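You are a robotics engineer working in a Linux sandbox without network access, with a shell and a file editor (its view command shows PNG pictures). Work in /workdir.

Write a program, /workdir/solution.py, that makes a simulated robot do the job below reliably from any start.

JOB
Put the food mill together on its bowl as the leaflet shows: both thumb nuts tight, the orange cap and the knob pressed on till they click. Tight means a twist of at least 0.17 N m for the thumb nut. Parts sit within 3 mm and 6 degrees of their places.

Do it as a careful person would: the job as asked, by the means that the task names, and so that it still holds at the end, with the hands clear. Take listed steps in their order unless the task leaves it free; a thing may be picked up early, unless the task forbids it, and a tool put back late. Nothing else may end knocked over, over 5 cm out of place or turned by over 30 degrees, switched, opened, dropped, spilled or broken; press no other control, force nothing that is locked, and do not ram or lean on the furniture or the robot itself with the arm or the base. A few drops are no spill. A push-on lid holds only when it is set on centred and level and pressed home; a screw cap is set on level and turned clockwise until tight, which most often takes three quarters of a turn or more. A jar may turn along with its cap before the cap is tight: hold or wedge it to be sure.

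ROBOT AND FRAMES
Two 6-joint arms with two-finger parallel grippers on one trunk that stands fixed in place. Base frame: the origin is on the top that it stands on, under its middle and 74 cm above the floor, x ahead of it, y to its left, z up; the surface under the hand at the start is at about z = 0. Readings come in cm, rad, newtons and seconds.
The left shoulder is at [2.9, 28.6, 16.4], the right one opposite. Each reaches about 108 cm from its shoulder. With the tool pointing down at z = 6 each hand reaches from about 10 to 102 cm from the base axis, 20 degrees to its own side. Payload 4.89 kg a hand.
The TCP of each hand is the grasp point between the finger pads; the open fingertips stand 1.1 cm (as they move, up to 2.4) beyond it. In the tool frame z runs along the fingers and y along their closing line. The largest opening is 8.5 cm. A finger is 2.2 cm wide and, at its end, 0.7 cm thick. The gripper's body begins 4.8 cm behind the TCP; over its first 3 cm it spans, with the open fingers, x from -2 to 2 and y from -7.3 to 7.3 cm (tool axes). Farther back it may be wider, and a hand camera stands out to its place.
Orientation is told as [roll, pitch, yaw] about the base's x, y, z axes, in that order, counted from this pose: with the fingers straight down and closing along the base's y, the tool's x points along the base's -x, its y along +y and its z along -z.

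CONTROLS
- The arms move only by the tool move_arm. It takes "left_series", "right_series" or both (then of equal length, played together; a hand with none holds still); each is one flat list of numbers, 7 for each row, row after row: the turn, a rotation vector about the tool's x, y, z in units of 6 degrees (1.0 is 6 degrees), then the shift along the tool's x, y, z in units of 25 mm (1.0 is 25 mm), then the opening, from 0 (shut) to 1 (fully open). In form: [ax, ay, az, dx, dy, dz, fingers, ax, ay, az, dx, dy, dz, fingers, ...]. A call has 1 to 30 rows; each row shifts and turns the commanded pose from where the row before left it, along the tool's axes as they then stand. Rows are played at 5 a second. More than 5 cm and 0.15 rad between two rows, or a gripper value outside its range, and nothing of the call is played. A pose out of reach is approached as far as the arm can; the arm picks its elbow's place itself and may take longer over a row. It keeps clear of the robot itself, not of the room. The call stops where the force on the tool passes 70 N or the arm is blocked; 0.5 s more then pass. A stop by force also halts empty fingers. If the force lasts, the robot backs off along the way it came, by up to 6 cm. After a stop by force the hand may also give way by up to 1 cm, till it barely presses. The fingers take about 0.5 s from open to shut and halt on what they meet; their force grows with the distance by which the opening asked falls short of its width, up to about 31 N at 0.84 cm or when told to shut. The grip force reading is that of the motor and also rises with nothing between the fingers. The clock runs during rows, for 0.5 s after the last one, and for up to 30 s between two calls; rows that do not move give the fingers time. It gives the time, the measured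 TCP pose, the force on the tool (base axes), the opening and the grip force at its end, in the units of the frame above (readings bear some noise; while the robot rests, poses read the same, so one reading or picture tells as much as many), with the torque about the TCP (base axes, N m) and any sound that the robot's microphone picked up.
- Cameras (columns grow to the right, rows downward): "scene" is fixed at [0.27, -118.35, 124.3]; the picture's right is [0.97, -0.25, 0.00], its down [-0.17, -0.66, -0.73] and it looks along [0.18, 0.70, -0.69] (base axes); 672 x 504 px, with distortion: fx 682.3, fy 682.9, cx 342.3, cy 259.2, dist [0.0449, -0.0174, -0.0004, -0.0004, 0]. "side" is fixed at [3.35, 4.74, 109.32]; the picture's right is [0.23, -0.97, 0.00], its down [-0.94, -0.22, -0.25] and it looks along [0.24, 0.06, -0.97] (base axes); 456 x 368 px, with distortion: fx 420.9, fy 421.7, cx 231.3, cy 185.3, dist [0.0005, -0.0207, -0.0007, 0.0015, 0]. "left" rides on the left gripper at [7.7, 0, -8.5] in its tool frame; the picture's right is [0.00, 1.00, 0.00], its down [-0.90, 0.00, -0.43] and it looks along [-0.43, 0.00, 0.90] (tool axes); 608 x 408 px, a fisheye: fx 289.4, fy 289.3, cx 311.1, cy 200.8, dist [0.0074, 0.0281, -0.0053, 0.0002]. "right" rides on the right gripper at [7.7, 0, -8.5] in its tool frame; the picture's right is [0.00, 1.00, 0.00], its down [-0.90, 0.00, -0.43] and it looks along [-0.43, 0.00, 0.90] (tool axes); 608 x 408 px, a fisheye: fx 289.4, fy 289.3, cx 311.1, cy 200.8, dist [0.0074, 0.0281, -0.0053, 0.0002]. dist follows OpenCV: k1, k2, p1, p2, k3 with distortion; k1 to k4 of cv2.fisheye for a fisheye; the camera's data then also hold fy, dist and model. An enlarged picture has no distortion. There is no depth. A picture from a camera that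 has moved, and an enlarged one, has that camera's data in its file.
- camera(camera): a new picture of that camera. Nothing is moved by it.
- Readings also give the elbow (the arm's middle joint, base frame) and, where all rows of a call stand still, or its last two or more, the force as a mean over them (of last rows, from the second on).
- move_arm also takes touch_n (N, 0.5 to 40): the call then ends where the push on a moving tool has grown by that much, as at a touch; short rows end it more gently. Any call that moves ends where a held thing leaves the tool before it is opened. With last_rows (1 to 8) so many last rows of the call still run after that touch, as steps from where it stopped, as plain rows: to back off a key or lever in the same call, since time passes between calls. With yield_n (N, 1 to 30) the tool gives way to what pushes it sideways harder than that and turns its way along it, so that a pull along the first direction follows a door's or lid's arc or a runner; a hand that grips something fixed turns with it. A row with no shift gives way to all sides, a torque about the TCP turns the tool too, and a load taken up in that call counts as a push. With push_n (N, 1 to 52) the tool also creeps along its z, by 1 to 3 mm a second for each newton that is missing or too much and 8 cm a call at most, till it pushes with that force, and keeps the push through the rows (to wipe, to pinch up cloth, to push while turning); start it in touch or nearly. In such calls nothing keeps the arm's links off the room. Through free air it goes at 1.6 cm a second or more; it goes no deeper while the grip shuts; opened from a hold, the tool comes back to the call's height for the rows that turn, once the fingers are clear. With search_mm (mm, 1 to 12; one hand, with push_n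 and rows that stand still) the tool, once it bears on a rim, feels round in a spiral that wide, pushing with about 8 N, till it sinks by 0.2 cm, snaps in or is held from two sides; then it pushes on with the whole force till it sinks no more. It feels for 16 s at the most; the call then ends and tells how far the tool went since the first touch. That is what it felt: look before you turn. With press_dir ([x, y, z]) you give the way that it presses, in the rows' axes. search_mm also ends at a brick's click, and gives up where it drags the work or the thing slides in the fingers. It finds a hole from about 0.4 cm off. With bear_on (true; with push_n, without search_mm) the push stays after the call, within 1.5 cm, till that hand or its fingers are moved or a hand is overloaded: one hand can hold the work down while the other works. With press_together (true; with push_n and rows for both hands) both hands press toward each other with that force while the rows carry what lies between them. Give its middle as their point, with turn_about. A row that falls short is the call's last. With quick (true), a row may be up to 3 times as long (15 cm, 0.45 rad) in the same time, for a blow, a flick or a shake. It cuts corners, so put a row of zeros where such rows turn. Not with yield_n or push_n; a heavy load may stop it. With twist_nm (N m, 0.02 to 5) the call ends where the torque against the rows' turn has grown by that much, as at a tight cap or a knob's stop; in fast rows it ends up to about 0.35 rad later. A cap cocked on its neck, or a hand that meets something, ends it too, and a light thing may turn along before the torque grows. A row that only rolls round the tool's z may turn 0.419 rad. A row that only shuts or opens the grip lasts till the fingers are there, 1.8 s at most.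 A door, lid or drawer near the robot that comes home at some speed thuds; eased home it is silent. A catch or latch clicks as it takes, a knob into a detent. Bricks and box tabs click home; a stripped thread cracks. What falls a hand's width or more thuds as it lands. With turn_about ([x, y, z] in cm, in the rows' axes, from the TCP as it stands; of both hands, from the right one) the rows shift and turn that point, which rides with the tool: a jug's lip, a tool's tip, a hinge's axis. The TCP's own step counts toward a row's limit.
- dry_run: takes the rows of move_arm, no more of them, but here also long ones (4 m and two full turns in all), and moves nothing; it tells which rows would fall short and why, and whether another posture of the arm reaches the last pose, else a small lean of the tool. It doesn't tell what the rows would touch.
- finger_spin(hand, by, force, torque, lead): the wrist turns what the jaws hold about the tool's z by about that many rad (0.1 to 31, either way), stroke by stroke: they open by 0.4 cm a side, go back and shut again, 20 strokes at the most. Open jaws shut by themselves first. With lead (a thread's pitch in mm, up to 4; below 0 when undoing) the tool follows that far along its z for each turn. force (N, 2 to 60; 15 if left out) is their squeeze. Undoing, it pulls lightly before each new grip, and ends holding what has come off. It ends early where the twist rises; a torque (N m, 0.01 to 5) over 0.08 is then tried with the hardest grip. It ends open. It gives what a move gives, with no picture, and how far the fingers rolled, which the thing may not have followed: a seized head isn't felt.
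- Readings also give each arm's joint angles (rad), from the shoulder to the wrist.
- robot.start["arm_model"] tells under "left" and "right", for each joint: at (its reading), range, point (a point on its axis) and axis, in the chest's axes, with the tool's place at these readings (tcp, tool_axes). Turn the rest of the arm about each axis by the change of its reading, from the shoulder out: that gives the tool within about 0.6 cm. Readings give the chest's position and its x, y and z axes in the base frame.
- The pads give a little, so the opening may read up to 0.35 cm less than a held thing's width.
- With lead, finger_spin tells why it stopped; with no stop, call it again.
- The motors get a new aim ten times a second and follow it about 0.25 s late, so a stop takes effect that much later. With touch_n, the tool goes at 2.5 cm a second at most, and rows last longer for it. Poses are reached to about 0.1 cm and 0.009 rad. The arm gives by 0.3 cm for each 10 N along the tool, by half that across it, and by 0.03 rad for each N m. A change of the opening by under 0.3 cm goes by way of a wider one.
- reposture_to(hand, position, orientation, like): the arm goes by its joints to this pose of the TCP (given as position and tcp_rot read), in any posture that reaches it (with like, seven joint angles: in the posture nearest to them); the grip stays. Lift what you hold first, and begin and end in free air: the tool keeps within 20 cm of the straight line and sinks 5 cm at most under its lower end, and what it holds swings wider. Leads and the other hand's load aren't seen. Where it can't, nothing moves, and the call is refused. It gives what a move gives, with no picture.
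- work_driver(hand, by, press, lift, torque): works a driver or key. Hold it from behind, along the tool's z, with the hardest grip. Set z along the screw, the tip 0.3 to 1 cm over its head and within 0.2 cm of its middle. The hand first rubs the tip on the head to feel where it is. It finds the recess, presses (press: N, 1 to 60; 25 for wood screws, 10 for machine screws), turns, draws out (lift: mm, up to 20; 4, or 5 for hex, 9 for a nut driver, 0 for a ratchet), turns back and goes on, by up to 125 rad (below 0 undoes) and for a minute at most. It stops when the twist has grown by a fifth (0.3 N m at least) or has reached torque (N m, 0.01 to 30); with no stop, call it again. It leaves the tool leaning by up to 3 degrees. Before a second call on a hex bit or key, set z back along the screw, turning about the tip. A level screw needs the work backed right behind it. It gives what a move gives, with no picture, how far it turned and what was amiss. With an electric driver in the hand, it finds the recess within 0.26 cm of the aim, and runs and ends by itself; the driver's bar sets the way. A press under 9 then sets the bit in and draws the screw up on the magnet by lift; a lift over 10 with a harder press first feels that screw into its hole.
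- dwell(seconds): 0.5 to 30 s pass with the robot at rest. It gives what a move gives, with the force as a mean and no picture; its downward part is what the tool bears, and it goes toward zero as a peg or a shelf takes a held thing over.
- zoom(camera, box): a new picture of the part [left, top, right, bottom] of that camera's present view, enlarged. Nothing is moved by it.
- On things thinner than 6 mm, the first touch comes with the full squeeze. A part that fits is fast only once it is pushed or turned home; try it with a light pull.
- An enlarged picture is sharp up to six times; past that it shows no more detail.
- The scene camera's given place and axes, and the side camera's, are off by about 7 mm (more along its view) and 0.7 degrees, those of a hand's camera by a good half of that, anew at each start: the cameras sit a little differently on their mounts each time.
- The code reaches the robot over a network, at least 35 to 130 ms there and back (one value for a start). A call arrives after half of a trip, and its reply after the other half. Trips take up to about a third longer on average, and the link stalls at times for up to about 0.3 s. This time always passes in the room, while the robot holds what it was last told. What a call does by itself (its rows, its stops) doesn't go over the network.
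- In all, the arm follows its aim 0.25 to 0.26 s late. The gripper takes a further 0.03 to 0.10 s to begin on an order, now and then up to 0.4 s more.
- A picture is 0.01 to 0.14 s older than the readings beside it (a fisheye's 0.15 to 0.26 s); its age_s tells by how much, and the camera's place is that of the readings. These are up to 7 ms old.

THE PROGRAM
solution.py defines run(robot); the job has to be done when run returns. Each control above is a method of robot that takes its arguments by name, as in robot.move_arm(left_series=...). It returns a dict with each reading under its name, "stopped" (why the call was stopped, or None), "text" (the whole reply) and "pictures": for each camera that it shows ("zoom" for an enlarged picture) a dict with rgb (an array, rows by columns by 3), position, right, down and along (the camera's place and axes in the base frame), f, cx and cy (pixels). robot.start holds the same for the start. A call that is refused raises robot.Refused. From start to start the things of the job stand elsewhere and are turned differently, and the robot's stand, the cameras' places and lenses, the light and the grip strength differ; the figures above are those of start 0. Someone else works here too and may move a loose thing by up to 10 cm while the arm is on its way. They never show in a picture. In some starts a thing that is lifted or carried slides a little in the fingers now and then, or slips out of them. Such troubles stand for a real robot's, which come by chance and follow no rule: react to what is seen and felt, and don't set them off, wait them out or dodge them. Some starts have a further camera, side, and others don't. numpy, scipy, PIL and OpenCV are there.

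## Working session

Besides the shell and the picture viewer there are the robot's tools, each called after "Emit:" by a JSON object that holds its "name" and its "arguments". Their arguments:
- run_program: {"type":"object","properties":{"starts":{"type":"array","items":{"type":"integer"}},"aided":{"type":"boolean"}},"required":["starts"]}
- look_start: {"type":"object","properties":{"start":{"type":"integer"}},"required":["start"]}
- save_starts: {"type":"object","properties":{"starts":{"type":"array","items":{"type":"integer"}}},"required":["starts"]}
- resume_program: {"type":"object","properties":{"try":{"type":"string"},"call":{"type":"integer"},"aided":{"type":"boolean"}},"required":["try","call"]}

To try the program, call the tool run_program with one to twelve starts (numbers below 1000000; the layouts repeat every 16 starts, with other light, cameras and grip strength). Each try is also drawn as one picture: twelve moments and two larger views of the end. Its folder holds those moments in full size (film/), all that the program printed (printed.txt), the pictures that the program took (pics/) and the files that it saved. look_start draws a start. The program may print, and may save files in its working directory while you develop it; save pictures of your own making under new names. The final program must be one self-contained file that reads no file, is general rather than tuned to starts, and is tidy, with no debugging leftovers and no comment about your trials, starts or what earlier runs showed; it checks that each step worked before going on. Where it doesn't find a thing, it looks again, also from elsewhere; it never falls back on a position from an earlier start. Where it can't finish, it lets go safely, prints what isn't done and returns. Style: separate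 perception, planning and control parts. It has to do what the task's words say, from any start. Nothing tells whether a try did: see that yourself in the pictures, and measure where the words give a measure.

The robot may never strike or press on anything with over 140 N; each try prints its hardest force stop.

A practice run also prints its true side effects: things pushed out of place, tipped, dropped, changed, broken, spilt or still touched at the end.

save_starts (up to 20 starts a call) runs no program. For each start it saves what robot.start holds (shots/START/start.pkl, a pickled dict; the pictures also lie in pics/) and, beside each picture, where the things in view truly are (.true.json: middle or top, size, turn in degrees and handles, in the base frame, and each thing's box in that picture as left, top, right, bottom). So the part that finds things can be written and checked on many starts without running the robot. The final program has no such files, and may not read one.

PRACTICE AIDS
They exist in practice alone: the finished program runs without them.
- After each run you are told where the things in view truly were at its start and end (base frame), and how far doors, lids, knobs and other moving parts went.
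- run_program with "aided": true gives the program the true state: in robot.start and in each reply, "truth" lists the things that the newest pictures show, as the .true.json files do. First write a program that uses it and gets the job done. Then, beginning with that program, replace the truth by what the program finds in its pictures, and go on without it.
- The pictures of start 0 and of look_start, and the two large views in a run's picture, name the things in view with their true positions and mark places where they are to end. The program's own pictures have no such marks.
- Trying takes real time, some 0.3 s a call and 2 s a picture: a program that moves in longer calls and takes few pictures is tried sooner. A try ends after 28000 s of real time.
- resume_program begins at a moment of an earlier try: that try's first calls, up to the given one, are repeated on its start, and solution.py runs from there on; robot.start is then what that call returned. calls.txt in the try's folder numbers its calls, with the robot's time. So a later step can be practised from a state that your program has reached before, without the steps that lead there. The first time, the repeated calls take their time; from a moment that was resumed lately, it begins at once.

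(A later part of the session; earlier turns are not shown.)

```bash
cd /workdir && cat src/s3_plan.py src/s4_ctrl.py
```

```text
# =============================================================================
# Planning: kinematics, clearance, routes, viewpoints and grips
# =============================================================================

FULL_OPENING = 8.54
FINGERS_DOWN = turn(y=np.pi)


def fingertip(width):
    """How far the fingertips stand beyond the TCP at this opening."""
    return 2.4 - 1.3 * ((width - 0.8) / 7.7) ** 2


def hand_balls(width):
    """Rows of x, y, z and radius that fill the hand, in the tool frame."""
    y, tip = width / 2, fingertip(width)
    half = [(x, y + 0.38, tip - 0.38, 0.38) for x in (-0.8, 0, 0.8)]
    half += [(x, y + 0.65, tip - z, 0.65) for x in (-0.5, 0.5) for z in (1.05, 1.9, 2.8, 3.7)]
    half += [(x, y + 1.0, tip - 5.5, 1.1) for x in (-1, 1)]
    half += [(0, y + 1.9, tip - 5.3, 1.4), (0, min(y + 3.2, 5.9), tip - 7, 1.7), (0, 4.6, -7.6, 2.6)]
    body = [(0, 0, -7.2, 2.6), (0, 0, -10, 4.6), (8.5, 0, -10.2, 3.4), (5.5, 0, -11.5, 2.8), (-4.7, 0, -10, 3.2)]
    return np.concatenate([half, np.multiply(half, [1, -1, 1, 1]), body])


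def hand_mesh(width):
    """What the hand hides from its own camera."""
    y, tip = width / 2, fingertip(width)
    fingers = [((-1.15, 1.15), (y - 0.05, y + 0.85), (tip - 2, tip)), ((-1.15, 1.15), (y - 0.05, y + 1.4), (tip - 4.5, tip - 2)),
               ((-1.9, 1.9), (y - 0.6, min(y + 3.4, 7.4)), (-8, tip - 4.3))]
    return Mesh(block((-1.7, 1.7), (-5, 5), (-9, -5.4)),
                *(block(xs, np.multiply(ys, side), zs) for xs, ys, zs in fingers for side in (-1, 1)))


class Arm:
    """One arm with its elbow up.

    A state holds the TCP's position, the level part of the tool's z and the last joint's angle,
    so that a straight line between two states never runs into that joint's limit.
    """

    UPPER, FORE, OFFSET, WRIST, TOOL = 42.5, 39.2, 13.4, 10.0, 24.2
    ROLL_LIMIT = 2.95

    def __init__(self, base):
        self.base = np.asarray(base, float)

    def skeleton(self, positions, axes):
        """The wrist's centre and link, the joints before it, and whether the arm reaches."""
        side = -np.sign(self.base[1])
        centre = positions - self.TOOL * axes
        x, y, _ = (centre - self.base).T
        span = np.hypot(x, y)
        heading = np.arctan2(y, x) - side * np.arcsin(np.minimum(self.OFFSET / span, 1))
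        ahead = np.stack([np.cos(heading), np.sin(heading), 0 * heading], 1)
        left = np.cross(UP, ahead)
        link = np.cross(axes, left)
        wrist = centre - self.WRIST * unit(link) - self.OFFSET * side * left
        out, height = ((wrist - self.base) * ahead).sum(1), wrist[:, 2] - self.base[2]
        reach = np.hypot(out, height)
        fold = (self.UPPER ** 2 + reach ** 2 - self.FORE ** 2) / (2 * self.UPPER * reach)
        rise = np.arctan2(height, out) + np.arccos(np.clip(fold, -1, 1))
        elbow = self.base + self.UPPER * (np.cos(rise)[:, None] * ahead + np.sin(rise)[:, None] * UP)
        reached = ((span > self.OFFSET + 4) & (reach > 14) & (reach < self.UPPER + self.FORE - 3)
                   & (rise < 2.9) & (np.linalg.norm(link, axis=1) > 0.4) & (axes[:, 2] < -0.3))
        return centre, unit(link), wrist, elbow, side * left, reached

    def states(self, tools):
        positions, axes = tools[:, :3, 3], tools[:, :3, 2]
        zero = -self.skeleton(positions, axes)[1]
        x = tools[:, :3, 0]
        roll = np.arctan2((np.cross(zero, x) * axes).sum(1), (zero * x).sum(1))
        return np.column_stack([positions, axes[:, :2], roll])

    def tools(self, states):
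        down = -np.sqrt(np.maximum(1 - (states[:, 3:5] ** 2).sum(1), 0))
        axes = unit(np.column_stack([states[:, 3:5], down]))
        zero = -self.skeleton(states[:, :3], axes)[1]
        x = np.cos(states[:, 5:]) * zero + np.sin(states[:, 5:]) * np.cross(axes, zero)
        tools = np.tile(np.eye(4), (len(states), 1, 1))
        tools[:, :3] = np.stack([x, np.cross(axes, x), axes, states[:, :3]], -1)
        return tools

    def balls(self, tools, width):
        """For each tool pose, balls that fill the upper arm, forearm, wrist and hand."""
        axes = tools[:, :3, 2]
        centre, link, wrist, elbow, inward, reached = self.skeleton(tools[:, :3, 3], axes)
        base = np.broadcast_to(self.base, elbow.shape)

        def chain(start, end, count, radius):
            points = np.linspace(start, end, count, axis=1)
            return np.concatenate([points, np.full((len(points), count, 1), radius)], -1)

        upper = [chain(base - 12 * UP, base, 3, 7.0), chain(base, base + 15 * inward, 3, 6.5),
                 chain(base + 13.8 * inward, elbow + 13.8 * inward, 10, 5.0),
                 chain(elbow, elbow + 15 * inward, 3, 6.5)]
        fore = [chain(elbow, wrist, 9, 4.5)]
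        joint = [chain(wrist - 2 * inward, wrist + 13 * inward, 4, 4.6),
                 chain(centre - 12 * link, centre, 4, 4.6), chain(centre - 2 * axes, centre + 11 * axes, 4, 4.6)]
        local = hand_balls(width)
        hand = np.tile(local, (len(tools), 1, 1))
        hand[..., :3] = np.einsum("nij,kj->nki", tools[:, :3, :3], local[:, :3]) + tools[:, None, :3, 3]
        reached &= np.abs(self.states(tools)[:, 5]) < self.ROLL_LIMIT
        return [np.concatenate(group, 1) for group in (upper, fore, joint)] + [hand], reached

    def all_balls(self, tool, width):
        return np.concatenate(self.balls(tool[None], width)[0], 1)[0]


def ball_gaps(first, second):
    apart = np.linalg.norm(first[:, :, None, :3] - second[:, None, :, :3], axis=-1)
    return (apart - first[:, :, None, 3] - second[:, None, :, 3]).min((1, 2))


class Space:
    """Tells how clear one arm is of the room, the things, the other arm and itself."""

    AMPLE = 3.0

    def __init__(self, arm, room, things, other_arm):
        self.arm, self.boxes, self.other_arm = arm, room.boxes(), other_arm
        clouds = [apply(thing.pose, thing.part.mesh.cloud) for thing in things]
        self.tree = cKDTree(np.concatenate([[-UP], *clouds]), balanced_tree=False, compact_nodes=False)

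    def beside(self, other_arm):
        """The same space with the other arm elsewhere."""
        space = copy.copy(self)
        space.other_arm = other_arm
        return space

    def gaps_of(self, balls):
        """The clearance of each ball from the room and the things."""
        centres, radii = balls[..., :3], balls[..., 3]
        gaps = np.full(radii.shape, self.AMPLE)
        for frame, low, high in self.boxes:
            local = apply(inverse(frame), centres)
            beyond = np.maximum(low - local, local - high)
            outside = np.linalg.norm(np.maximum(beyond, 0), axis=-1) + np.minimum(beyond.max(-1), 0)
            gaps = np.minimum(gaps, outside - radii)
        for chosen in (radii <= 1.5, radii > 1.5):
            near = chosen & (centres[..., 2] - radii < self.tree.maxes[2] + self.AMPLE)
            if near.any():
                distances = self.tree.query(centres[near], distance_upper_bound=radii[near].max() + self.AMPLE)[0]
                gaps[near] = np.minimum(gaps[near], distances - radii[near])
        return gaps

    def gaps(self, tools, width, load=None):
        """The clearance at each tool pose, given points of what the hand holds in the tool frame."""
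        tools = np.reshape(tools, (-1, 4, 4))
        (upper, fore, joint, hand), reached = self.arm.balls(tools, width)
        bulk = np.concatenate([joint, hand[:, hand[0, :, 3] > 1.2], hand[:, :1]], 1)
        if load is not None:
            points = np.einsum("nij,kj->nki", tools[:, :3, :3], load) + tools[:, None, :3, 3]
            points = np.concatenate([points, np.full((*points.shape[:2], 1), 0.2)], -1)
            hand, bulk = np.concatenate([hand, points], 1), np.concatenate([bulk, points[:, ::8]], 1)
        gaps = [self.gaps_of(np.concatenate([upper[:, 9:], fore, joint], 1)).min(1) - 0.5,
                self.gaps_of(hand).min(1),
                ball_gaps(bulk, upper) - 1, ball_gaps(bulk[:, joint.shape[1]:], fore) - 1,
                ball_gaps(np.concatenate([upper[:, -6:], fore, bulk], 1), self.other_arm[None]) - 2]
        return np.where(reached, np.min(gaps, 0), -self.AMPLE)


STATE_SCALE = np.array([1, 1, 1, 25, 25, 8])


def between(first, second, spacing):
    count = int(np.linalg.norm((second - first) * STATE_SCALE) / spacing) + 2
    return np.linspace(first, second, count)


def plan_route(space, start, goal, width, load=None, cruise=14.0, margin=1.8):
    """The corner states of a clear way between two tool poses, preferably at the cruising height."""
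    ends = space.arm.states(np.array([start, goal]))
    ends[:, 5] = np.clip(ends[:, 5], 0.01 - Arm.ROLL_LIMIT, Arm.ROLL_LIMIT - 0.01)
    end_gaps = space.gaps(space.arm.tools(ends), width, load)

    def clear(states):
        away = np.linalg.norm((states[:, None] - ends) * STATE_SCALE, axis=-1)
        needed = np.minimum((end_gaps - 0.2 + 0.15 * away).min(1), margin)
        return space.gaps(space.arm.tools(states), width, load) >= needed

    near_ends = [end * [1, 1, 1, lean, lean, 1] + [-back, 0, up, 0, 0, 0] for end in ends for lean in (1, 0)
                 for back in (0, 7, 15, 24) for up in (0, 3, 7, 12, 19)]
    scattered = np.random.default_rng(0).uniform([15, -45, 6, -0.5, -0.5, -2.5], [50, 45, 32, 0.5, 0.5, 2.5], (300, 6))
    for extra in (near_ends, np.concatenate([near_ends, scattered])):
        extra = np.unique(np.round(extra, 6), axis=0)
        nodes = np.concatenate([ends, extra[clear(extra)]])
        steps = nodes[:, None] - nodes
        shortfall = np.maximum(cruise - nodes[:, 2], 0)
        costs = (np.linalg.norm(steps * STATE_SCALE, axis=-1) + 3
                 + np.linalg.norm(steps[..., :2], axis=-1) * (shortfall[:, None] + shortfall) / 12)
        checked = set()
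        for _ in range(400):
            before = dijkstra(costs, indices=1, return_predecessors=True)[1]
            if before[0] < 0:
                break
            path = [0]
            while path[-1] != 1:
                path.append(before[path[-1]])
            for a, b in zip(path, path[1:]):
                if (a, b) not in checked and not clear(between(nodes[a], nodes[b], 1.2)).all():
                    costs[a, b] = costs[b, a] = np.inf
                    break
                checked.add((a, b))
            else:
                return nodes[path]
    raise Trouble("there is no clear way for the arm")


SLANTS = -np.radians([5, 20, 35, 50, 62])


def plan_viewpoint(space, start, point, size, distance, tilt, width, load, avoid):
    """A tool pose near `start` that shows the point, from another side than the eyes to avoid."""
    off_axis = turn(x=0.15) @ shift(z=distance)
    tools = np.array([shift(*point) @ turn(z=azimuth) @ turn(x=np.pi + slant) @ inverse(CAMERA_MOUNT @ off_axis)
                      for slant in SLANTS for azimuth in np.radians(np.arange(0, 360, 15))])
    eyes = (tools @ CAMERA_MOUNT)[:, :3, 3]
    sights = unit(eyes - point)
    steps = space.arm.states(tools) - space.arm.states(start[None])
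    costs = np.linalg.norm(steps * STATE_SCALE, axis=1) + 60 * np.abs(np.arccos(sights[:, 2]) - tilt)
    for eye in avoid:
        costs += 300 * np.maximum(0.6 - np.arccos(np.clip(sights @ unit(eye - point), -1, 1)), 0)
    line = point + np.linspace(size + 1.5, distance - 2, 12)[:, None, None] * sights
    hindrance = space.gaps_of(np.concatenate([line, np.zeros((*line.shape[:2], 1))], -1)).min(0)
    gaps = space.gaps(tools, width, load)
    costs += 40 * np.maximum(1.4 - hindrance, 0) + 10 * (space.AMPLE - gaps)
    if not (gaps > 1.5).any():
        raise Trouble("there is no room to look from")
    return tools[np.argmin(np.where(gaps > 1.5, costs, np.inf))]


FINGER_PLAY = 1.7
LIFT = 3.0
PITCHES = (0, 15, -15, 30, -30, 45, -45)


def grip_sites(part, anywhere):
    """Frames on the part where the fingers can close along y. Those for putting it on come first."""
    if part is HOPPER:
        along_wall = shift(0, 6.46, part.grip_height) @ turn(x=-0.24)
        return [turn(z=way * angle) @ along_wall @ turn(z=flip)
                for angle in np.radians([5, 25, 45, 62, 118, 135, 152]) for way in (1, -1) for flip in (0, np.pi)]
    all_round = [turn(z=yaw) for yaw in np.radians(range(0, 360, 15))]
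    across = all_round[::12]
    sites = [shift(z=part.grip_height) @ side for side in (across if part in (BRIDGE, CRANK) else all_round)]
    if anywhere and part is BRIDGE:
        sites += [shift(x, 0, part.grip_height) @ side for x in (-4, 4) for side in across]
    if anywhere and part is CRANK:
        sites += [shift(CRANK_ARM, 0, 2.3) @ side for side in all_round]
    return sites


def grips_on(part, pitches, anywhere=False):
    """Tool poses in the part's frame, by site and by style of grip, and what speaks against each."""
    styles = list(itertools.product(pitches, enumerate(part.grip_depths)))
    sites = grip_sites(part, anywhere)
    grips = [[site @ turn(y=np.radians(pitch)) @ FINGERS_DOWN @ shift(z=depth - fingertip(part.width))
              for pitch, (_, depth) in styles] for site in sites]
    style_costs = np.array([15 * rank + abs(pitch) / 2 for pitch, (rank, _) in styles])
    spare = np.arange(len(sites)) >= len(grip_sites(part, False))
    return np.array(grips), style_costs + 40 * spare[:, None]


def width_at(part, grip):
    """How thick the part is between the pads at this grip."""
    x, y, z = apply(inverse(grip), part.mesh.cloud).T
    between_pads = (np.abs(x) < 1.1) & (np.abs(y) < (part.width + FINGER_PLAY) / 2) & (z < fingertip(part.width))
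    return np.ptp(y[between_pads])


def stand_off(part):
    """How far the open hand backs away from a grip to be clear of the part."""
    return part.mesh.high[2] - part.grip_height + part.grip_depths[0] + 2.5


def grip_costs(space, tools, part, lift):
    """What speaks against gripping or letting go at each tool pose; infinite where it is blocked."""
    shape, tools = tools.shape[:-2], tools.reshape(-1, 4, 4)
    opening = part.width + FINGER_PLAY
    backed = tools @ shift(z=-stand_off(part))
    gaps = np.full(len(tools), np.inf)
    for moved in (tools, backed, shift(z=lift) @ tools, tools @ shift(z=-stand_off(part) / 2), shift(z=lift / 2) @ tools):
        free = gaps > 0.12
        if free.any():
            gaps[free] = np.minimum(gaps[free], space.gaps(moved[free], opening))
    free = gaps > 0.12
    costs = np.full(len(tools), np.inf)
    if free.any():
        body = space.gaps(backed[free], opening)
        roll = np.abs(space.arm.states(tools[free])[:, 5])
        costs[free] = 40 * np.maximum(0.35 - gaps[free], 0) + 8 * np.maximum(2 - body, 0) + 3 * roll
    return costs.reshape(shape)


@dataclass
class Transfer:
    """A way to bring a thing to a goal."""

    cost: float
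    grip: np.ndarray = None  # the tool's pose in the thing's frame
    goal: np.ndarray = None


def plan_grip(space, thing, pitches=PITCHES):
    """The best grip on the thing where it is."""
    grips, style_costs = grips_on(thing.part, pitches, anywhere=True)
    costs = grip_costs(space, thing.pose @ grips, thing.part, LIFT) + style_costs
    return Transfer(costs.min(), grips.reshape(-1, 4, 4)[costs.argmin()])


def plan_transfer(here, there, thing, goal, pitches):
    """The best grip that suits both the thing's place in one space and the goal in the other."""
    part = thing.part
    grips, style_costs = grips_on(part, pitches)
    taking = grip_costs(here, thing.pose @ grips, part, LIFT) + style_costs
    useful = np.isfinite(taking).any(0)
    if not useful.any():
        return Transfer(np.inf)
    grips, taking = grips[:, useful], taking[:, useful]
    costs = taking[:, None] + grip_costs(there, goal @ grips, part, part.travel + 1)
    if part.period > np.pi:
        costs[~np.eye(len(grips), dtype=bool)] = np.inf
    first, second, style = np.unravel_index(costs.argmin(), costs.shape)
    grip = grips[first, style]
    reach = np.linalg.norm(thing.middle - here.arm.base)
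    return Transfer(costs.min() + reach / 4, grip, goal @ grips[second, style] @ inverse(grip))


def free_spots(space, near, radius):
    """Places on the bench with room for something of that radius, the roomy and near ones first."""
    spots = np.array(list(itertools.product(np.arange(14, 46, 2.0), np.arange(-40, 50, 2.0), [0.0])))
    room = cKDTree(space.tree.data[::5, :2]).query(spots[:, :2])[0] - radius
    room[space.gaps_of(np.column_stack([spots + 12 * UP, np.full(len(spots), 9.0)])) < 0] = 0
    chosen = []
    for index in np.argsort(np.linalg.norm(spots - near, axis=1) + 6 * np.maximum(6 - room, 0)):
        if room[index] > 1.5 and all(np.linalg.norm(spots[index] - spot) > 5 for spot in chosen):
            chosen.append(spots[index])
    return chosen[:12]


HANDLE_WIDTH, HANDLE_OPENING, HANDLE_STAND_OFF = 2.2, 5.0, 5.0
HANDLE_GRIPS = np.array([shift(*HANDLE) @ turn(z=way * np.pi / 2) @ turn(y=-way * pitch) @ FINGERS_DOWN
                         @ shift(z=1.4 - fingertip(HANDLE_WIDTH))
                         for pitch in np.radians([45, 30, 60]) for way in (1, -1)])


def plan_hold(holder_space, worker_space, hopper):
    """The grip on the hopper's handle that leaves the other hand most room to spin the nuts, and that room."""
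    tools = hopper @ HANDLE_GRIPS
    own = np.minimum(*(holder_space.gaps(moved, HANDLE_OPENING) for moved in (tools, tools @ shift(z=-HANDLE_STAND_OFF))))
    over_nuts = apply(hopper, [(x, 0, z) for x in (STUD, -STUD) for z in (10.3, 13.0)])
    spinning = worker_space.arm.tools(np.array([[*point, 0, 0, roll] for point in over_nuts for roll in np.linspace(-2.9, 2.9, 13)]))
    rooms = []
    for tool, gap in zip(tools, own):
        holder = holder_space.arm.all_balls(tool, HANDLE_OPENING)
        rooms.append(min(worker_space.beside(holder).gaps(spinning, 3.6).min(), 0.5) + 0.1 * min(gap, 1) if gap > 0.3 else -np.inf)
    best = np.argmax(np.round(rooms, 2))
    return HANDLE_GRIPS[best], rooms[best]


# =============================================================================
# Control: moving, gripping, feeling and taking pictures
# =============================================================================

class Hand:
    """One arm with its gripper and camera. Each move starts from the measured pose."""

    def __init__(self, robot, side, sounds):
        self.robot, self.side, self.sounds = robot, side, sounds
        start = robot.start
        self.arm = Arm(np.add(start["chest position"], start["arm_model"][side]["point"][0]))
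        self.lens = start["pictures"][side]
        self.optics = Optics()
        self.other = None
        self.opening = FULL_OPENING
        self.held = self.held_width = None
        self.held_at = None  # the held thing's pose in the tool frame
        self.seen_at = None  # the same as the hand's own camera sees it, which is a little off
        self.read(start)

    def read(self, reply):
        rotation = Rotation.from_euler("xyz", reply[f"{self.side}_tcp_rot"]).as_matrix()
        self.pose = pose(reply[f"{self.side}_position"], rotation) @ FINGERS_DOWN
        self.width = reply[f"{self.side}_gripper_width"]
        self.force = np.array(reply.get(f"{self.side}_mean force", reply[f"{self.side}_wrist_force"]))
        self.torque = np.array(reply[f"{self.side}_wrist_torque"])

    def call(self, control, **arguments):
        """Calls one of the robot's controls and takes in what the reply tells."""
        try:
            reply = getattr(self.robot, control)(**arguments)
        except self.robot.Refused as refusal:
            raise Trouble(f"a call was refused: {refusal}") from refusal
        self.sounds += re.findall("snap|pop", str(reply.get("heard")))
        if "time" in reply:
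            self.read(reply)
            self.check_grip()
        return reply

    @property
    def load(self):
        """Some points of the held thing in the tool frame."""
        if self.held:
            cloud = self.held.part.mesh.cloud
            return apply(self.held_at, cloud[::len(cloud) // 250 + 1])
        return None

    def check_grip(self):
        if self.held and self.width < self.held_width / 2:
            thing, self.held = self.held, None
            thing.pose = None
            raise Trouble(f"the {thing.part.name} slipped out of the fingers")

    @property
    def balls(self):
        return [group[0] for group in self.arm.balls(self.pose[None], max(self.opening, self.width))[0]]

    def rows(self, tools):
        rows = []
        for before, after in zip([self.pose, *tools], tools):
            step = inverse(before) @ after
            rows.append([*turn_vector(step) / np.radians(6), *step[:3, 3] / 2.5, self.opening / FULL_OPENING])
        return rows

    def play(self, rows, **options):
        """Plays the rows and returns why they were stopped, or None."""
        for first in range(0, len(rows), 30):
            series = np.ravel(rows[first:first + 30]).tolist()
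            reply = self.call("move_arm", **{f"{self.side}_series": series}, **options)
            if any("out of reach" in key for key in reply):
                raise Trouble(f"the {self.side} arm fell short")
            if reply["stopped"]:
                return reply["stopped"]
        return None

    def line(self, goal, stride=2.0, **options):
        """Moves straight to the goal, by at most `stride` cm a row."""
        step = inverse(self.pose) @ goal
        swing = turn_vector(step)
        count = int(max(np.linalg.norm(step[:3, 3]) / stride, np.linalg.norm(swing) / 0.1)) + 1
        shares = np.arange(1, count + 1) / count
        return self.play(self.rows([self.pose @ shift(*s * step[:3, 3]) @ turn(*s * swing) for s in shares]), **options)

    def follow(self, corners):
        """Moves along a planned route, pausing at its corners."""
        stride = 3.0 if self.held else 4.4
        tools = []
        for first, second in zip(corners, corners[1:]):
            fine = self.arm.tools(between(first, second, 0.5))
            steps = [inverse(a) @ b for a, b in zip(fine, fine[1:])]
            pace = max(max(np.linalg.norm(s[:3, 3]) / stride, np.linalg.norm(turn_vector(s)) / 0.135) for s in steps)
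            count = int(pace * len(steps)) + 1
            tools += [*self.arm.tools(np.linspace(first, second, count + 1)[1:]), fine[-1]]
        stopped = self.play(self.rows([self.arm.tools(corners[:1])[0], *tools]))
        if stopped:
            raise Trouble(f"the {self.side} arm was stopped: {stopped}")

    def rest(self, seconds=0.5):
        self.call("dwell", seconds=seconds)

    def creep_to(self, goal, point=(0, 0, 2), steps=3):
        """Closes in on the goal along the tool's z so that a point of the tool is lined up.

        Every move ends a little off at random, so the sideways misses are averaged over the steps.
        """
        if np.linalg.norm(turn_vector(inverse(self.pose) @ goal)) > 0.008:
            self.play(self.rows([pose(self.pose[:3, 3], goal[:3, :3])] * 2))
        for step in range(steps):
            miss = apply(goal, point) - apply(self.pose, point)
            gain = np.array([1 / (step + 1), 1 / (step + 1), 1 / (steps - step)])
            self.play(self.rows([shift(*gain * miss) @ self.pose] * 2))

    def feel_down(self, depth, touch=3.0, stride=0.3):
        """Goes down by that much at the most, and tells whether something was touched."""
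        return bool(self.line(shift(z=-depth) @ self.pose, stride, touch_n=touch))

    def press(self, force, tools=None, **options):
        """Pushes straight down with that force, standing still or going through the tool poses."""
        down = (-UP @ self.pose[:3, :3]).tolist()
        return self.play(self.rows(tools or [self.pose] * 4), push_n=force, press_dir=down, **options)

    def spin(self, by, torque):
        """Turns a nut stroke by stroke, and tells whether the torque was reached."""
        reply = self.call("finger_spin", hand=self.side, by=by, force=15, lead=1.0, torque=torque)
        self.opening = self.width
        return "torque asked for" in (reply["stopped"] or "")

    def twist(self, torque):
        """Grips a nut and slowly turns it on until the torque is reached or the fingers slip.

        Returns the twist that the wrist then measures.
        """
        roll = self.arm.states(self.pose[None])[0, 5]
        self.line(self.pose @ turn(z=np.clip(roll, -2.5, 2.0) - roll))
        idle, opening = self.torque, self.opening
        self.set_opening(0)
        self.play(self.rows([self.pose @ turn(z=angle) for angle in np.arange(1, 31) * 0.015]), twist_nm=torque)
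        measured = (idle - self.torque) @ self.pose[:3, 2]
        self.set_opening(opening)
        return measured

    def set_opening(self, width):
        self.opening = float(np.clip(width, 0, FULL_OPENING))
        self.play(self.rows([self.pose] * 3))

    def look(self, point, radius, pause=0.5, at_load=False):
        """An enlarged picture of what lies within the radius of the point."""
        if pause:
            self.rest(pause)
        x, y, z = apply(inverse(self.pose @ self.optics.mount), point)
        lens = self.lens
        angle = np.arctan2(np.hypot(x, y), z)
        pixel = np.array([lens["cx"], lens["cy"]]) + lens["f"] * angle * unit(np.array([x, y]))
        half = np.clip(lens["f"] * np.arctan2(radius, np.linalg.norm([x, y, z])), 40, 200)
        size = np.array(lens["rgb"].shape[1::-1]) - 1
        pixel = np.clip(pixel, half, size - half)
        box = np.round([*(pixel - half), *(pixel + half)]).astype(int).tolist()
        picture = self.call("zoom", camera=self.side, box=box)["pictures"]["zoom"]
        axes = Rotation.from_matrix(np.column_stack([picture[k] for k in ("right", "down", "along")]))
        tool = pose(self.pose[:3, 3], axes.as_matrix() @ CAMERA_MOUNT[:3, :3].T)
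        arms = np.concatenate([*self.balls[:2], *self.other.balls])
        screen = [apply(tool, hand_mesh(self.width).triangles)]
        if self.held and not at_load:
            screen.append(apply(tool @ self.held_at, self.held.part.mesh.triangles))
        return View(picture, tool, self.optics, np.concatenate(screen), arms)
```

```bash
cd /workdir && sed -n 1,330p src/s5_job.py
```

```text
# =============================================================================
# The job: keeping track of the bench, handling parts and assembling the mill
# =============================================================================

class Bench:
    """What is known of the bench, and the moves and pictures that keep it fresh."""

    SURVEY_X, SURVEY_Z, PARKING_Y = 27.0, 30.0, 37.0
    GOOD_SHARE = 0.45

    def __init__(self, robot):
        self.sounds = []
        self.hands = self.left, self.right = [Hand(robot, side, self.sounds) for side in ("left", "right")]
        self.left.other, self.right.other = self.right, self.left
        self.room = Room()
        self.things = mill_things()
        self.bowl, self.hopper = self.things[:2]
        self.trays = [Thing(part) for part in TRAYS]

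    def standing(self, *but):
        """The things whose place is known and that are in no hand."""
        return [thing for thing in self.things + self.trays
                if thing.pose is not None and thing not in (*but, self.left.held, self.right.held)]

    def space(self, hand, things=None):
        things = self.standing() if things is None else things
        return Space(hand.arm, self.room, things, np.concatenate(hand.other.balls))

    def go(self, hand, goal):
        hand.follow(plan_route(self.space(hand), hand.pose, goal, max(hand.opening, hand.width), hand.load))

    def parking(self, hand):
        return shift(self.SURVEY_X, np.sign(hand.arm.base[1]) * self.PARKING_Y, self.SURVEY_Z) @ FINGERS_DOWN

    def park(self, hand):
        if not np.allclose(hand.pose, self.parking(hand), atol=0.3):
            self.go(hand, self.parking(hand))

    def views_of(self, hand, point, size, tilts, margin=1.0):
        """Goes round the point and yields a picture of it from each slant."""
        eyes = []
        for tilt in tilts:
            self.go(hand, plan_viewpoint(self.space(hand), hand.pose, point, size, 16 + size, tilt,
                                         hand.opening, hand.load, eyes))
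            view = hand.look(point, 1.05 * size + margin)
            eyes.append(view.eye)
            yield view

    def overview(self):
        """Wide pictures of the whole bench, from two places for each hand."""
        views = []
        for hand in self.hands:
            self.park(hand)
        for hand in self.hands:
            if not hand.held:
                hand.set_opening(FULL_OPENING)
            side = np.sign(hand.arm.base[1])
            for y in (side * self.PARKING_Y, side * 12):
                self.go(hand, shift(self.SURVEY_X, y, self.SURVEY_Z) @ FINGERS_DOWN)
                views += [hand.look((19, y, 0), 20), hand.look((44, y, 0), 24, pause=0)]
                if abs(y) > 20:
                    views.append(hand.look((24, y + 22 * side, 0), 22, pause=0))
            self.park(hand)
        return views

    def look_about(self):
        """Yields pairs of slanting pictures of one part of the bench after the other."""
        for x, y in itertools.product((self.room.back - 28, 22), (-28, -4, 20, 44)):
            hand = self.left if y > 0 else self.right
            self.park(hand.other)
            try:
                yield list(self.views_of(hand, np.array([x, y, 0.0]), 14, (0.3, 0.7)))
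            except Trouble:
                continue

    def get_bearings(self):
        """Measures the room, calibrates both cameras on the bowl and finds all things."""
        for hand in self.hands:
            hand.line(shift(x=min(self.SURVEY_X - hand.pose[0, 3], 0)) @ hand.pose, stride=4)
        views = self.overview()
        for hand in self.hands:
            hand.optics.balance([view for view in views if view.optics is hand.optics])
        self.room.measure(views)
        for hand in self.hands:
            self.calibrate(hand, views)
            self.park(hand)
        self.room.measure(views)
        self.take_stock(views)

    def calibrate(self, hand, overview):
        singles = ([view] for view in sorted(overview, key=lambda view: abs(view.eye[1])))
        for views in itertools.chain(singles, self.look_about()):
            if self.bowl.pose is None:
                Search(views[:1], self.room).find([self.bowl])
            if self.bowl.pose is not None:
                self.park(hand.other)
                close = list(self.views_of(hand, self.bowl.middle, BOWL.mesh.radius, (0.2, 0.8, 0.5, 0.8)))
                mount, frame, share = fit_mount(upright([*self.bowl.pose[:2, 3], 0]), close)
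                if share > 0.58:
                    hand.optics.mount, self.bowl.pose = mount, frame
                    return
                self.bowl.pose = None
        raise Trouble("the bowl was not found")

    def take_stock(self, views):
        """Finds all loose things anew, looking again from other places for those that are missing."""
        if self.hopper.seated:
            self.find_mill(views)
        mill = [thing for thing in self.things if self.on_mill(thing)]
        loose = [thing for thing in self.things + self.trays if thing not in (*mill, self.left.held, self.right.held)]
        Search(views, self.room, mill).find(loose)
        elsewhere = self.look_about()
        while missing := [thing for thing in loose if thing.pose is None and thing.part not in TRAYS]:
            more = next(elsewhere, None)
            if more is None:
                break
            Search(more, self.room, self.standing()).find(missing)
        if self.bowl in loose and self.bowl.pose is not None and lean_of(self.bowl.pose) < 0.1:
            self.bowl.pose = upright([*self.bowl.middle[:2], 0])
        self.room.clutter = 0.0
        self.room.right = min(thing.middle[1] - thing.part.mesh.radius for thing in self.standing()) - 9

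    def on_mill(self, thing):
        return thing.pose is not None and (thing.pose[2, 3] > 5 or thing is self.bowl and self.hopper.seated)

    def move_mill(self, hopper_pose):
        """Takes note of where the hopper now is, and with it all that it carries."""
        moved = upright([*hopper_pose[:2, 3], self.hopper.pose[2, 3]], yaw_of(hopper_pose)) @ inverse(self.hopper.pose)
        for thing in self.standing():
            if self.on_mill(thing):
                thing.pose = moved @ thing.pose

    def find_mill(self, views):
        found = Thing(HOPPER)
        Search(views, self.room, floor=self.hopper.pose[2, 3]).find([found])
        if found.pose is not None:
            self.move_mill(found.pose)

    def locate(self, hand, thing):
        """Measures a thing from close by. Returns the pictures, or None if it has been moved."""
        part = thing.part
        if self.hopper.seated and self.on_mill(thing):
            views = self.inspect(hand, thing)
            return None if thing.pose is None else views
        views = list(self.views_of(hand, thing.middle, part.mesh.radius, (0.3, 0.8), margin=1.5))
        found = Thing(part)
        Search(views, self.room, self.standing(thing)).find([found], thing.middle)
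        if found.pose is not None and found.score > 0.55 and np.linalg.norm(found.middle - thing.middle) < 2:
            thing.pose = fit_pose(part, found.pose, views, part.spread, others=self.standing(thing))[0]
            return views
        self.take_stock(views + self.overview())
        return None

    def glance(self, hand, point):
        """Follows a slight shift of the mill or the bare bowl from where the hand is. Tells whether it was seen."""
        body = self.hopper if self.hopper.seated else self.bowl
        spread = body.part.spread * [1, 1, 0.003, 0.1, 0.1, 0.5]
        frame, shares = fit_pose(body.part, body.pose, [hand.look(point, 10.5)], spread, 0.6, self.standing(body))
        if shares[0] < self.GOOD_SHARE:
            return False
        if body is self.hopper:
            self.move_mill(frame)
        else:
            body.pose = frame
        return True

    def inspect(self, hand, *things):
        """Measures the mill and these things on it, and returns the pictures. One that is not there loses its pose."""
        wide, close = [], {thing: [] for thing in things if thing is not self.hopper}
        for view in self.views_of(hand, apply(self.hopper.pose, (0, 0, 6)), 9.0, (0.35, 0.7), margin=2.0):
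            wide.append(view)
            for thing in close:
                close[thing].append(hand.look(thing.middle, thing.part.mesh.radius + 1, pause=0))
        frame, shares = fit_pose(HOPPER, self.hopper.pose, wide, HOPPER.spread, 0.8, self.standing(self.hopper))
        if shares.mean() < self.GOOD_SHARE:
            self.take_stock(self.overview())
            raise Trouble("the mill is not where it was")
        self.move_mill(frame)
        for thing, views in close.items():
            guesses = [shift(z=lift) @ thing.pose for lift in np.arange(0, min(thing.part.travel, 2.5), 0.6)]
            spread = np.maximum(thing.part.spread * 0.5, [0, 0, 0, 0.03, 0.03, 0])
            frame, share = fit_best(thing.part, guesses, views, spread, 0.55, others=self.standing(thing))
            thing.pose = frame if share > 0.35 else None
            thing.score = share
        return [*wide, *itertools.chain(*close.values())]


def straightened(part, frame):
    """The pose without its lean, if that is too slight to be measured."""
    if lean_of(frame) > 0.02 + 0.1 / part.mesh.radius:
        return frame
    middle = part.mesh.middle
    return upright(apply(frame, middle), yaw_of(frame)) @ shift(*-middle)


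class Handling:
    """Picks things up, watches them in the hand and sets them down."""

    def __init__(self, bench):
        self.bench = bench

    def reach(self, hand, thing, grip, views):
        """Brings the open fingers round the thing, after a last look at it. Returns the tool's goal."""
        bench, part = self.bench, thing.part
        hand.opening = part.width + FINGER_PLAY
        bench.go(hand, thing.pose @ grip @ shift(z=-stand_off(part)))
        views = [*views, hand.look(thing.middle, 1.05 * part.mesh.radius + 0.8)]
        frame, shares = fit_pose(part, thing.pose, views, part.spread, others=bench.standing(thing))
        if shares[-1] < 0.6 * shares[:-1].mean() and not bench.on_mill(thing):
            raise Trouble(f"the {part.name} is no longer where it was")
        thing.pose = straightened(part, frame)
        tool = thing.pose @ grip
        if hand.line(tool @ shift(z=-1), touch_n=6) or hand.line(tool, touch_n=6):
            raise Trouble(f"the fingers met something on the way to the {part.name}")
        return tool

    def pick(self, hand, thing, grip, views):
        bench, part = self.bench, thing.part
        tool = self.reach(hand, thing, grip, views)
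        hand.set_opening(0)
        width = width_at(part, grip)
        if abs(hand.width - width) > 0.45 or hand.width < width / 2:
            raise Trouble(f"the fingers did not close on the {part.name}")
        along_pads = (inverse(hand.pose) @ tool)[:3, 3] * [1, 0, 1]
        hand.held_width = hand.width
        hand.held, hand.held_at = thing, shift(*along_pads) @ inverse(grip)
        hand.seen_at = self.sight(hand, [hand.held_at])[0]
        hand.line(shift(z=max(LIFT, part.travel + 1) if bench.on_mill(thing) else LIFT) @ hand.pose, stride=1)
        thing.seated = False

    @staticmethod
    def sight(hand, guesses):
        """The held thing's pose in the tool frame as the camera shows it, and the share of it found."""
        part = hand.held.part
        view = hand.look(apply(hand.pose @ hand.held_at, part.mesh.middle), 1.05 * part.mesh.radius + 1.2, at_load=True)
        spread = (0.2, 0.03, 0.3, 0.015, 0.08, 0.015 if part.period else 1e-4)
        frame, share = fit_best(part, (view.tool @ guess for guess in guesses), [view], spread, 0.6,
                                basis=view.tool @ shift(z=1.5))
        return inverse(view.tool) @ frame, share

    def watch_load(self, hand):
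        """Follows the held thing if it has slid in the fingers."""
        slides = sorted(itertools.product((0, 0.5, -0.5), (0, 0.5, 1.0, -0.5), (0, 0.2, -0.2)), key=np.linalg.norm)
        seen, share = self.sight(hand, [shift(x, 0, z + 1.5) @ turn(y=tip) @ shift(z=-1.5) @ hand.seen_at
                                        for x, z, tip in slides])
        if share < 0.3:
            raise Trouble(f"the {hand.held.part.name} cannot be made out in the fingers")
        points = hand.held.part.mesh.landmarks
        if np.linalg.norm(apply(seen, points) - apply(hand.seen_at, points), axis=1).mean() > 0.12:
            hand.held_at, hand.seen_at = seen @ inverse(hand.seen_at) @ hand.held_at, seen

    @staticmethod
    def release(hand):
        thing, hand.held = hand.held, None
        thing.pose = hand.pose @ hand.held_at
        hand.set_opening(hand.width + 1.2)
        hand.line(hand.pose @ shift(z=-stand_off(thing.part)))

    def set_down(self, hand, suits=lambda frame: True):
        """Stands the held thing on a free spot of the bench, if possible one that suits."""
        bench, part = self.bench, hand.held.part
        space = bench.space(hand)
        options = []
        for spot in free_spots(space, hand.pose[:3, 3], np.abs(part.mesh.edges[..., :2]).max()):
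            goals = np.array([upright(spot, yaw) for yaw in np.radians(range(0, 360, 30))])
            costs = grip_costs(space, goals @ inverse(hand.held_at), part, LIFT)
            options += [goals[index] for index in np.argsort(costs)[:3] if np.isfinite(costs[index])]
        if not options:
            raise Trouble(f"there is no room to set the {part.name} down")
        goal = next((goal for goal in options if suits(goal)), options[0])
        bench.go(hand, shift(z=LIFT) @ goal @ inverse(hand.held_at))
        hand.feel_down(LIFT + 0.3)
        self.release(hand)

    def back_off(self, hand):
        """Takes the hand out of wherever a step has left it."""
        gap = self.bench.space(hand).gaps(hand.pose, hand.width, hand.load)[0]
        if hand.held and gap < 1:
            hand.line(shift(z=hand.held.part.travel + 1) @ hand.pose, stride=0.6, touch_n=10)
        elif gap < 1:
            hand.set_opening(max(hand.opening, hand.width + 1.2))
            hand.line(hand.pose @ shift(z=-4), touch_n=10)

    def retire(self, hand):
        if hand.held:
            self.set_down(hand)
        self.bench.park(hand)


class Job:
    """Puts the parts on the mill one after the other, and checks each."""

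    ATTEMPTS = 6
    TIGHT = 0.19  # N m: what is asked for, and a margin for the wrist's noise
    STEADIED = (BRIDGE, NUT, CRANK)  # put on while the other hand holds the handle
    PROBES = [(0, 0, 0), *ring(0.12, 0, sides=5), *ring(0.24, 0, sides=9, phase=0.3)]

    def __init__(self, robot):
        self.bench = Bench(robot)
        self.handling = Handling(self.bench)
        self.holder = self.handle_grip = self.mill_yaw = None
        self.holding = None  # the hand that is at the handle

    def run(self):
        bench = self.bench
        bench.get_bearings()
        for thing in bench.things[1:]:
            self.persist(thing.part.name, lambda: self.put_on(thing))
        self.persist("last check", self.check_all)

    def persist(self, name, step):
        """Tries a step again and again, each time with free hands."""
        for _ in range(self.ATTEMPTS):
            try:
                return step()
            except Trouble as trouble:
                print(f"{name}: {trouble}")
                self.free_hands()
        raise Trouble(f"gave up on the {name}")

    def free_hands(self):
        """Sets down what is held, lets go of everything and parks both hands, as far as that can be done."""
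        steps = [partial(self.handling.back_off, hand) for hand in self.bench.hands if hand is not self.holding]
        steps.append(self.let_go_of_handle)
        steps += [partial(self.handling.retire, hand) for hand in sorted(self.bench.hands, key=lambda hand: bool(hand.held))]
        for step in steps:
            for _ in range(3):
                try:
```

```bash
cd /workdir && sed -n 331,640p src/s5_job.py
```

```text
                    step()
                    break
                except Trouble as trouble:
                    print(f"while freeing the hands: {trouble}")

    # Choices

    def spaces(self, hand, part, things=None):
        """The spaces in which the hand would take that part and would put it on."""
        bench = self.bench
        space = bench.space(hand, things).beside(hand.other.arm.all_balls(bench.parking(hand.other), FULL_OPENING))
        if part not in self.STEADIED or not bench.hopper.seated:
            return space, space
        return space, space.beside(self.holder.arm.all_balls(bench.hopper.pose @ self.handle_grip, HANDLE_OPENING))

    def seat_of(self, thing):
        seat = thing.host.pose @ thing.seat
        yaw = {HOPPER: self.mill_yaw, CRANK: yaw_of(seat)}.get(thing.part, yaw_of(self.bench.hopper.pose))
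        return upright(seat[:3, 3], yaw)

    def transfer(self, hand, thing):
        pitches = {NUT: (0,), HOPPER: PITCHES[:5]}.get(thing.part, PITCHES)
        return plan_transfer(*self.spaces(hand, thing.part), thing, self.seat_of(thing), pitches)

    def workers(self, thing):
        return [self.holder.other] if thing.part in self.STEADIED else self.bench.hands

    def choose_layout(self):
        """Chooses which way the mill is to face and which hand is to hold its handle."""
        bench = self.bench
        loose = [thing for thing in bench.things[2:] if thing.pose is not None]
        to_left = np.mean([thing.middle[1] for thing in loose if thing.part in self.STEADIED]) < bench.bowl.middle[1]
        best = np.inf, None
        for rank, holder in enumerate(bench.hands if to_left else bench.hands[::-1]):
            for swing in np.radians([0, 20, -20, 45, -45, 70, -70, 95, -95]):
                cost = 150 * rank + 25 * abs(swing)
                if cost + 20 < best[0]:
                    self.holder, self.mill_yaw = holder, swing + np.pi * (holder is bench.left)
                    cost += self.layout_cost(loose)
                    best = min(best, (cost, (holder, self.mill_yaw, self.handle_grip)), key=lambda entry: entry[0])
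        if best[1] is None:
            raise Trouble("there is no room for the mill on the bowl")
        self.holder, self.mill_yaw, self.handle_grip = best[1]

    def layout_cost(self, loose):
        bench = self.bench
        placed = Thing(HOPPER, pose=self.seat_of(bench.hopper))
        others = bench.standing(bench.hopper)
        cloud = np.pad(apply(placed.pose, HOPPER.mesh.cloud[::10]), ((0, 0), (0, 1)))
        if bench.space(self.holder, [thing for thing in others if thing is not bench.bowl]).gaps_of(cloud).min() < 0.5:
            return np.inf
        spaces = {hand: self.spaces(hand, HOPPER, [*others, placed])[0] for hand in bench.hands}
        self.handle_grip, room = plan_hold(spaces[self.holder], spaces[self.holder.other], placed.pose)
        cost = 100 * (0.6 - room) + min(300, *(self.transfer(hand, bench.hopper).cost for hand in bench.hands))
        for thing in loose:
            if np.isfinite(cost) and np.linalg.norm((thing.middle - placed.middle)[:2]) < 25:
                cost += min(400, *(plan_grip(spaces[hand], thing).cost for hand in bench.hands))
        return cost

    # Steps

    def put_on(self, thing):
        bench, part = self.bench, thing.part
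        if thing.pose is None or thing.host.pose is None:
            bench.take_stock(bench.overview())
            if thing.pose is None or thing.host.pose is None:
                raise Trouble("it was not found")
        if part is HOPPER:
            self.choose_layout()
        hand = self.return_to(thing) if part in (NUT, CAP, KNOB) and self.is_on_post(thing) else self.bring(thing)
        if part is NUT:
            self.screw_tight(hand, thing)
        self.let_go_of_handle()
        if part in (CAP, KNOB):
            self.click(hand, thing)
        self.check(hand, thing)

    def bring(self, thing):
        """Takes the thing to its seat. The fingers stay round a nut, and let go of anything else."""
        hand, transfer = self.take(thing)
        if thing.part in self.STEADIED:
            self.hold_handle()
        self.insert(hand, self.line_up(hand, transfer.goal))
        if thing.part is NUT:
            thing.pose, hand.held = hand.pose @ hand.held_at, None
        else:
            self.handling.release(hand)
        return hand

    def is_on_post(self, thing):
        miss = inverse(thing.host.pose @ thing.seat) @ thing.pose
        return np.hypot(*miss[:2, 3]) < 0.3 and miss[2, 3] < thing.part.travel and lean_of(miss) < 0.2

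    def return_to(self, thing):
        """Comes back to a thing that is on its post but not yet fast."""
        bench, hand = self.bench, self.holder.other
        bench.park(hand.other)
        views = bench.inspect(hand, thing)
        if thing.pose is None or not self.is_on_post(thing):
            raise Trouble("it has come off its post")
        if thing.part is NUT:
            transfer = plan_grip(self.spaces(hand, NUT)[1], thing, pitches=(0,))
            if not np.isfinite(transfer.cost):
                raise Trouble("it cannot be gripped")
            self.handling.reach(hand, thing, transfer.grip, views)
            self.hold_handle()
        return hand

    def take(self, thing):
        """Picks the thing up so that it can go on the mill, first moving it to a better place if need be."""
        bench = self.bench
        for _ in range(4):
            if thing.pose is None:
                break
            cost, hand = min(((self.transfer(hand, thing).cost, hand) for hand in self.workers(thing)), key=lambda entry: entry[0])
            if not np.isfinite(cost):
                hand = min(bench.hands, key=lambda hand: plan_grip(self.spaces(hand, HOPPER)[0], thing).cost)
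            bench.park(hand.other)
            views = bench.locate(hand, thing)
            if views is None:
                continue
            thing.pose = straightened(thing.part, thing.pose)
            transfer = self.transfer(hand, thing) if hand in self.workers(thing) else Transfer(np.inf)
            if np.isfinite(transfer.cost):
                self.handling.pick(hand, thing, transfer.grip, views)
                return hand, transfer
            transfer = plan_grip(bench.space(hand), thing)
            if not np.isfinite(transfer.cost):
                break
            self.handling.pick(hand, thing, transfer.grip, views)

            def suits(frame):
                moved = replace(thing, pose=frame)
                return any(np.isfinite(self.transfer(worker, moved).cost) for worker in self.workers(thing))

            self.handling.set_down(hand, suits)
        raise Trouble("it cannot be gripped")

    def hold_handle(self):
        hand, bench = self.holder, self.bench
        hand.opening = HANDLE_OPENING
        bench.go(hand, bench.hopper.pose @ self.handle_grip @ shift(z=-HANDLE_STAND_OFF))
        if not bench.glance(hand, apply(bench.hopper.pose, (0, -6, 6))):
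            raise Trouble("the mill is not where it was")
        self.holding = hand
        tool = bench.hopper.pose @ self.handle_grip
        if hand.line(tool @ shift(z=-1), touch_n=5) or hand.line(tool, touch_n=5):
            raise Trouble("the fingers met something on the way to the handle")
        hand.set_opening(0)
        if abs(hand.width - HANDLE_WIDTH) > 0.45:
            raise Trouble("the fingers did not close on the handle")

    def let_go_of_handle(self):
        if self.holding:
            self.holding, hand = None, self.holding
            hand.set_opening(HANDLE_OPENING)
            hand.line(hand.pose @ shift(z=-HANDLE_STAND_OFF))
            self.bench.park(hand)

    def line_up(self, hand, goal):
        """Brings the held thing over its seat. Returns its goal as seen from there."""
        bench, thing = self.bench, hand.held
        guide, above = thing.guide, shift(z=thing.part.travel + 1.4)
        spin = turn(z=yaw_of(goal) - yaw_of(self.seat_of(thing)))
        for _ in range(3):
            bench.go(hand, above @ self.seat_of(thing) @ spin @ inverse(hand.held_at))
            self.handling.watch_load(hand)
            if bench.glance(hand, guide.middle if guide is bench.bowl else apply(bench.hopper.pose, (0, 0, 6))):
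                break
            if guide is bench.bowl:
                bench.locate(hand, guide)
            else:
                bench.inspect(hand)
        else:
            raise Trouble("the mill cannot be made out")
        if guide not in (bench.bowl, bench.hopper):
            view = hand.look(apply(guide.pose, thing.post), 3.0, pause=0)
            frame, shares = fit_pose(guide.part, guide.pose, [view], [0.15, 0.15, *[1e-3] * 4], 0.25, bench.standing(guide))
            if shares[0] > bench.GOOD_SHARE:
                guide.pose = frame
        goal = self.seat_of(thing) @ spin
        goal[:2, 3] = apply(guide.pose, thing.post)[:2]
        if bench.space(hand).gaps(goal @ inverse(hand.held_at), hand.width)[0] < -0.1:
            raise Trouble("it has slid too far in the fingers")
        return goal

    def insert(self, hand, goal):
        """Lowers the held thing to its seat. Where it catches, it is lifted and tried a little to the side."""
        thing = hand.held
        stages = [(goal, 0.0)]
        if thing.part is BRIDGE:
            stages = [(goal, 1.6), (pose(self.seat_of(thing)[:3, 3], goal[:3, :3]), 0.0)]
        height = thing.part.travel + 0.4
        for aim, until in stages:
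            for probe in self.PROBES:
                hand.creep_to(shift(*probe[:2], height) @ aim @ inverse(hand.held_at), hand.held_at[:3, 3])
                touched = hand.feel_down(height - until + (0 if until else 0.5))
                height = (hand.pose @ hand.held_at)[2, 3] - goal[2, 3]
                if not touched or height < until + 0.4 and until == 0 or thing.part is NUT and self.thread_takes(hand):
                    break
                height += 0.35
            else:
                raise Trouble("it does not go down to its seat")

    def thread_takes(self, hand):
        """Gives the held nut a first turn, and tries it with a light pull."""
        start = hand.pose
        hand.press(3, [start @ turn(z=angle) for angle in np.arange(0.2, 2.01, 0.2)])
        if hand.line(shift(z=0.4) @ hand.pose, stride=0.1, touch_n=3):
            return True
        hand.line(shift(z=0.5) @ start)
        return False

    def screw_tight(self, hand, nut):
        """Spins the nut down and tightens it until the wrist measures enough twist."""
        for spins in range(5):
            if (hand.spin(31, 0.2) or spins > 1) and hand.twist(0.25) > self.TIGHT:
                break
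        else:
            raise Trouble("it does not get tight")
        nut.pose = self.seat_of(nut)
        hand.line(hand.pose @ shift(z=-stand_off(NUT)))

    @property
    def clicks(self):
        """How many parts have snapped on and not popped off again."""
        return self.bench.sounds.count("snap") - self.bench.sounds.count("pop")

    def click(self, hand, thing):
        """Makes the cap or the knob click. A push on the knob can lever the cap off, which is then pressed again."""
        cap, knob = self.bench.things[-2:]
        wanted = 1 if thing is cap else 2
        for pressed in [cap, cap] if thing is cap else [knob, cap, knob, cap]:
            if self.clicks < wanted and (pressed is thing or "pop" in self.bench.sounds):
                self.press_on(hand, pressed)
        if self.clicks < wanted:
            raise Trouble("it does not click")

    def press_on(self, hand, thing):
        """Presses the cap or the knob with the shut fingertips, harder and harder, until something is heard."""
        bench = self.bench
        top = apply(thing.pose, (0, 0, thing.part.mesh.high[2]))
        tools = np.array([upright(top, yaw) @ turn(y=pitch) @ FINGERS_DOWN @ shift(z=-fingertip(0))
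                          for pitch in np.radians([0, 15, -15, 30, -30]) for yaw in np.radians(range(0, 360, 15))])
        gaps = bench.space(hand, bench.standing(thing)).gaps(tools, 0)
        outward = thing.host.pose[:3, 0] * [1, 1, 0]
        costs = (np.abs(hand.arm.states(tools)[:, 5]) + 20 * np.maximum(1 - gaps, 0) + 40 * (1 + tools[:, 2, 2]))
        tool = tools[np.argmin(costs)]
        hand.opening, heard = 0.0, len(bench.sounds)
        bench.go(hand, shift(z=1.5) @ tool)
        hand.creep_to(shift(z=0.5) @ tool)
        hand.feel_down(1.2, touch=2, stride=0.1)
        steps = [(force, 0.0) for force in (4, 8, 12, 16)] if thing.part is CAP else [(2.5, 0.08)] * 6 + [(4, 0.0)]
        for force, slide in steps:
            if bench.sounds[heard:]:
                break
            hand.press(force, [shift(*slide * outward) @ hand.pose] * 4)
        hand.line(shift(z=2.5) @ hand.pose, stride=0.6)

    def check(self, hand, *things):
        """Makes sure from two sides that the things sit in their places."""
        if things[0].part is HOPPER:
            things[0].pose = self.seat_of(things[0])
        self.bench.inspect(hand, *things)
        for thing in things:
            thing.seated = False
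            if thing.pose is None:
                raise Trouble(f"the {thing.part.name} is not on the mill")
            miss = inverse(thing.host.pose @ thing.seat) @ thing.pose
            if np.linalg.norm(miss[:3, 3]) > 0.3 or lean_of(miss) > 0.1 + 0.05 / thing.part.mesh.radius:
                raise Trouble(f"the {thing.part.name} does not sit in its place")
            thing.seated = True

    def check_all(self):
        """Looks once more at all that is on top of the mill, after mending what an earlier look found amiss."""
        bench, hand = self.bench, self.holder.other
        for thing in bench.things[1:]:
            if not thing.seated:
                self.put_on(thing)
        bench.park(hand.other)
        self.check(hand, *bench.things[5:])
        self.click(hand, bench.things[-1])


def run(robot):
    job = Job(robot)
    try:
        job.run()
    except Trouble as trouble:
        print(f"Stopped: {trouble}.")
    job.free_hands()
    undone = [thing.part.name for thing in job.bench.things[1:] if not thing.seated]
    print(f"Not done: {', '.join(undone)}." if undone else "The mill is assembled.")
```

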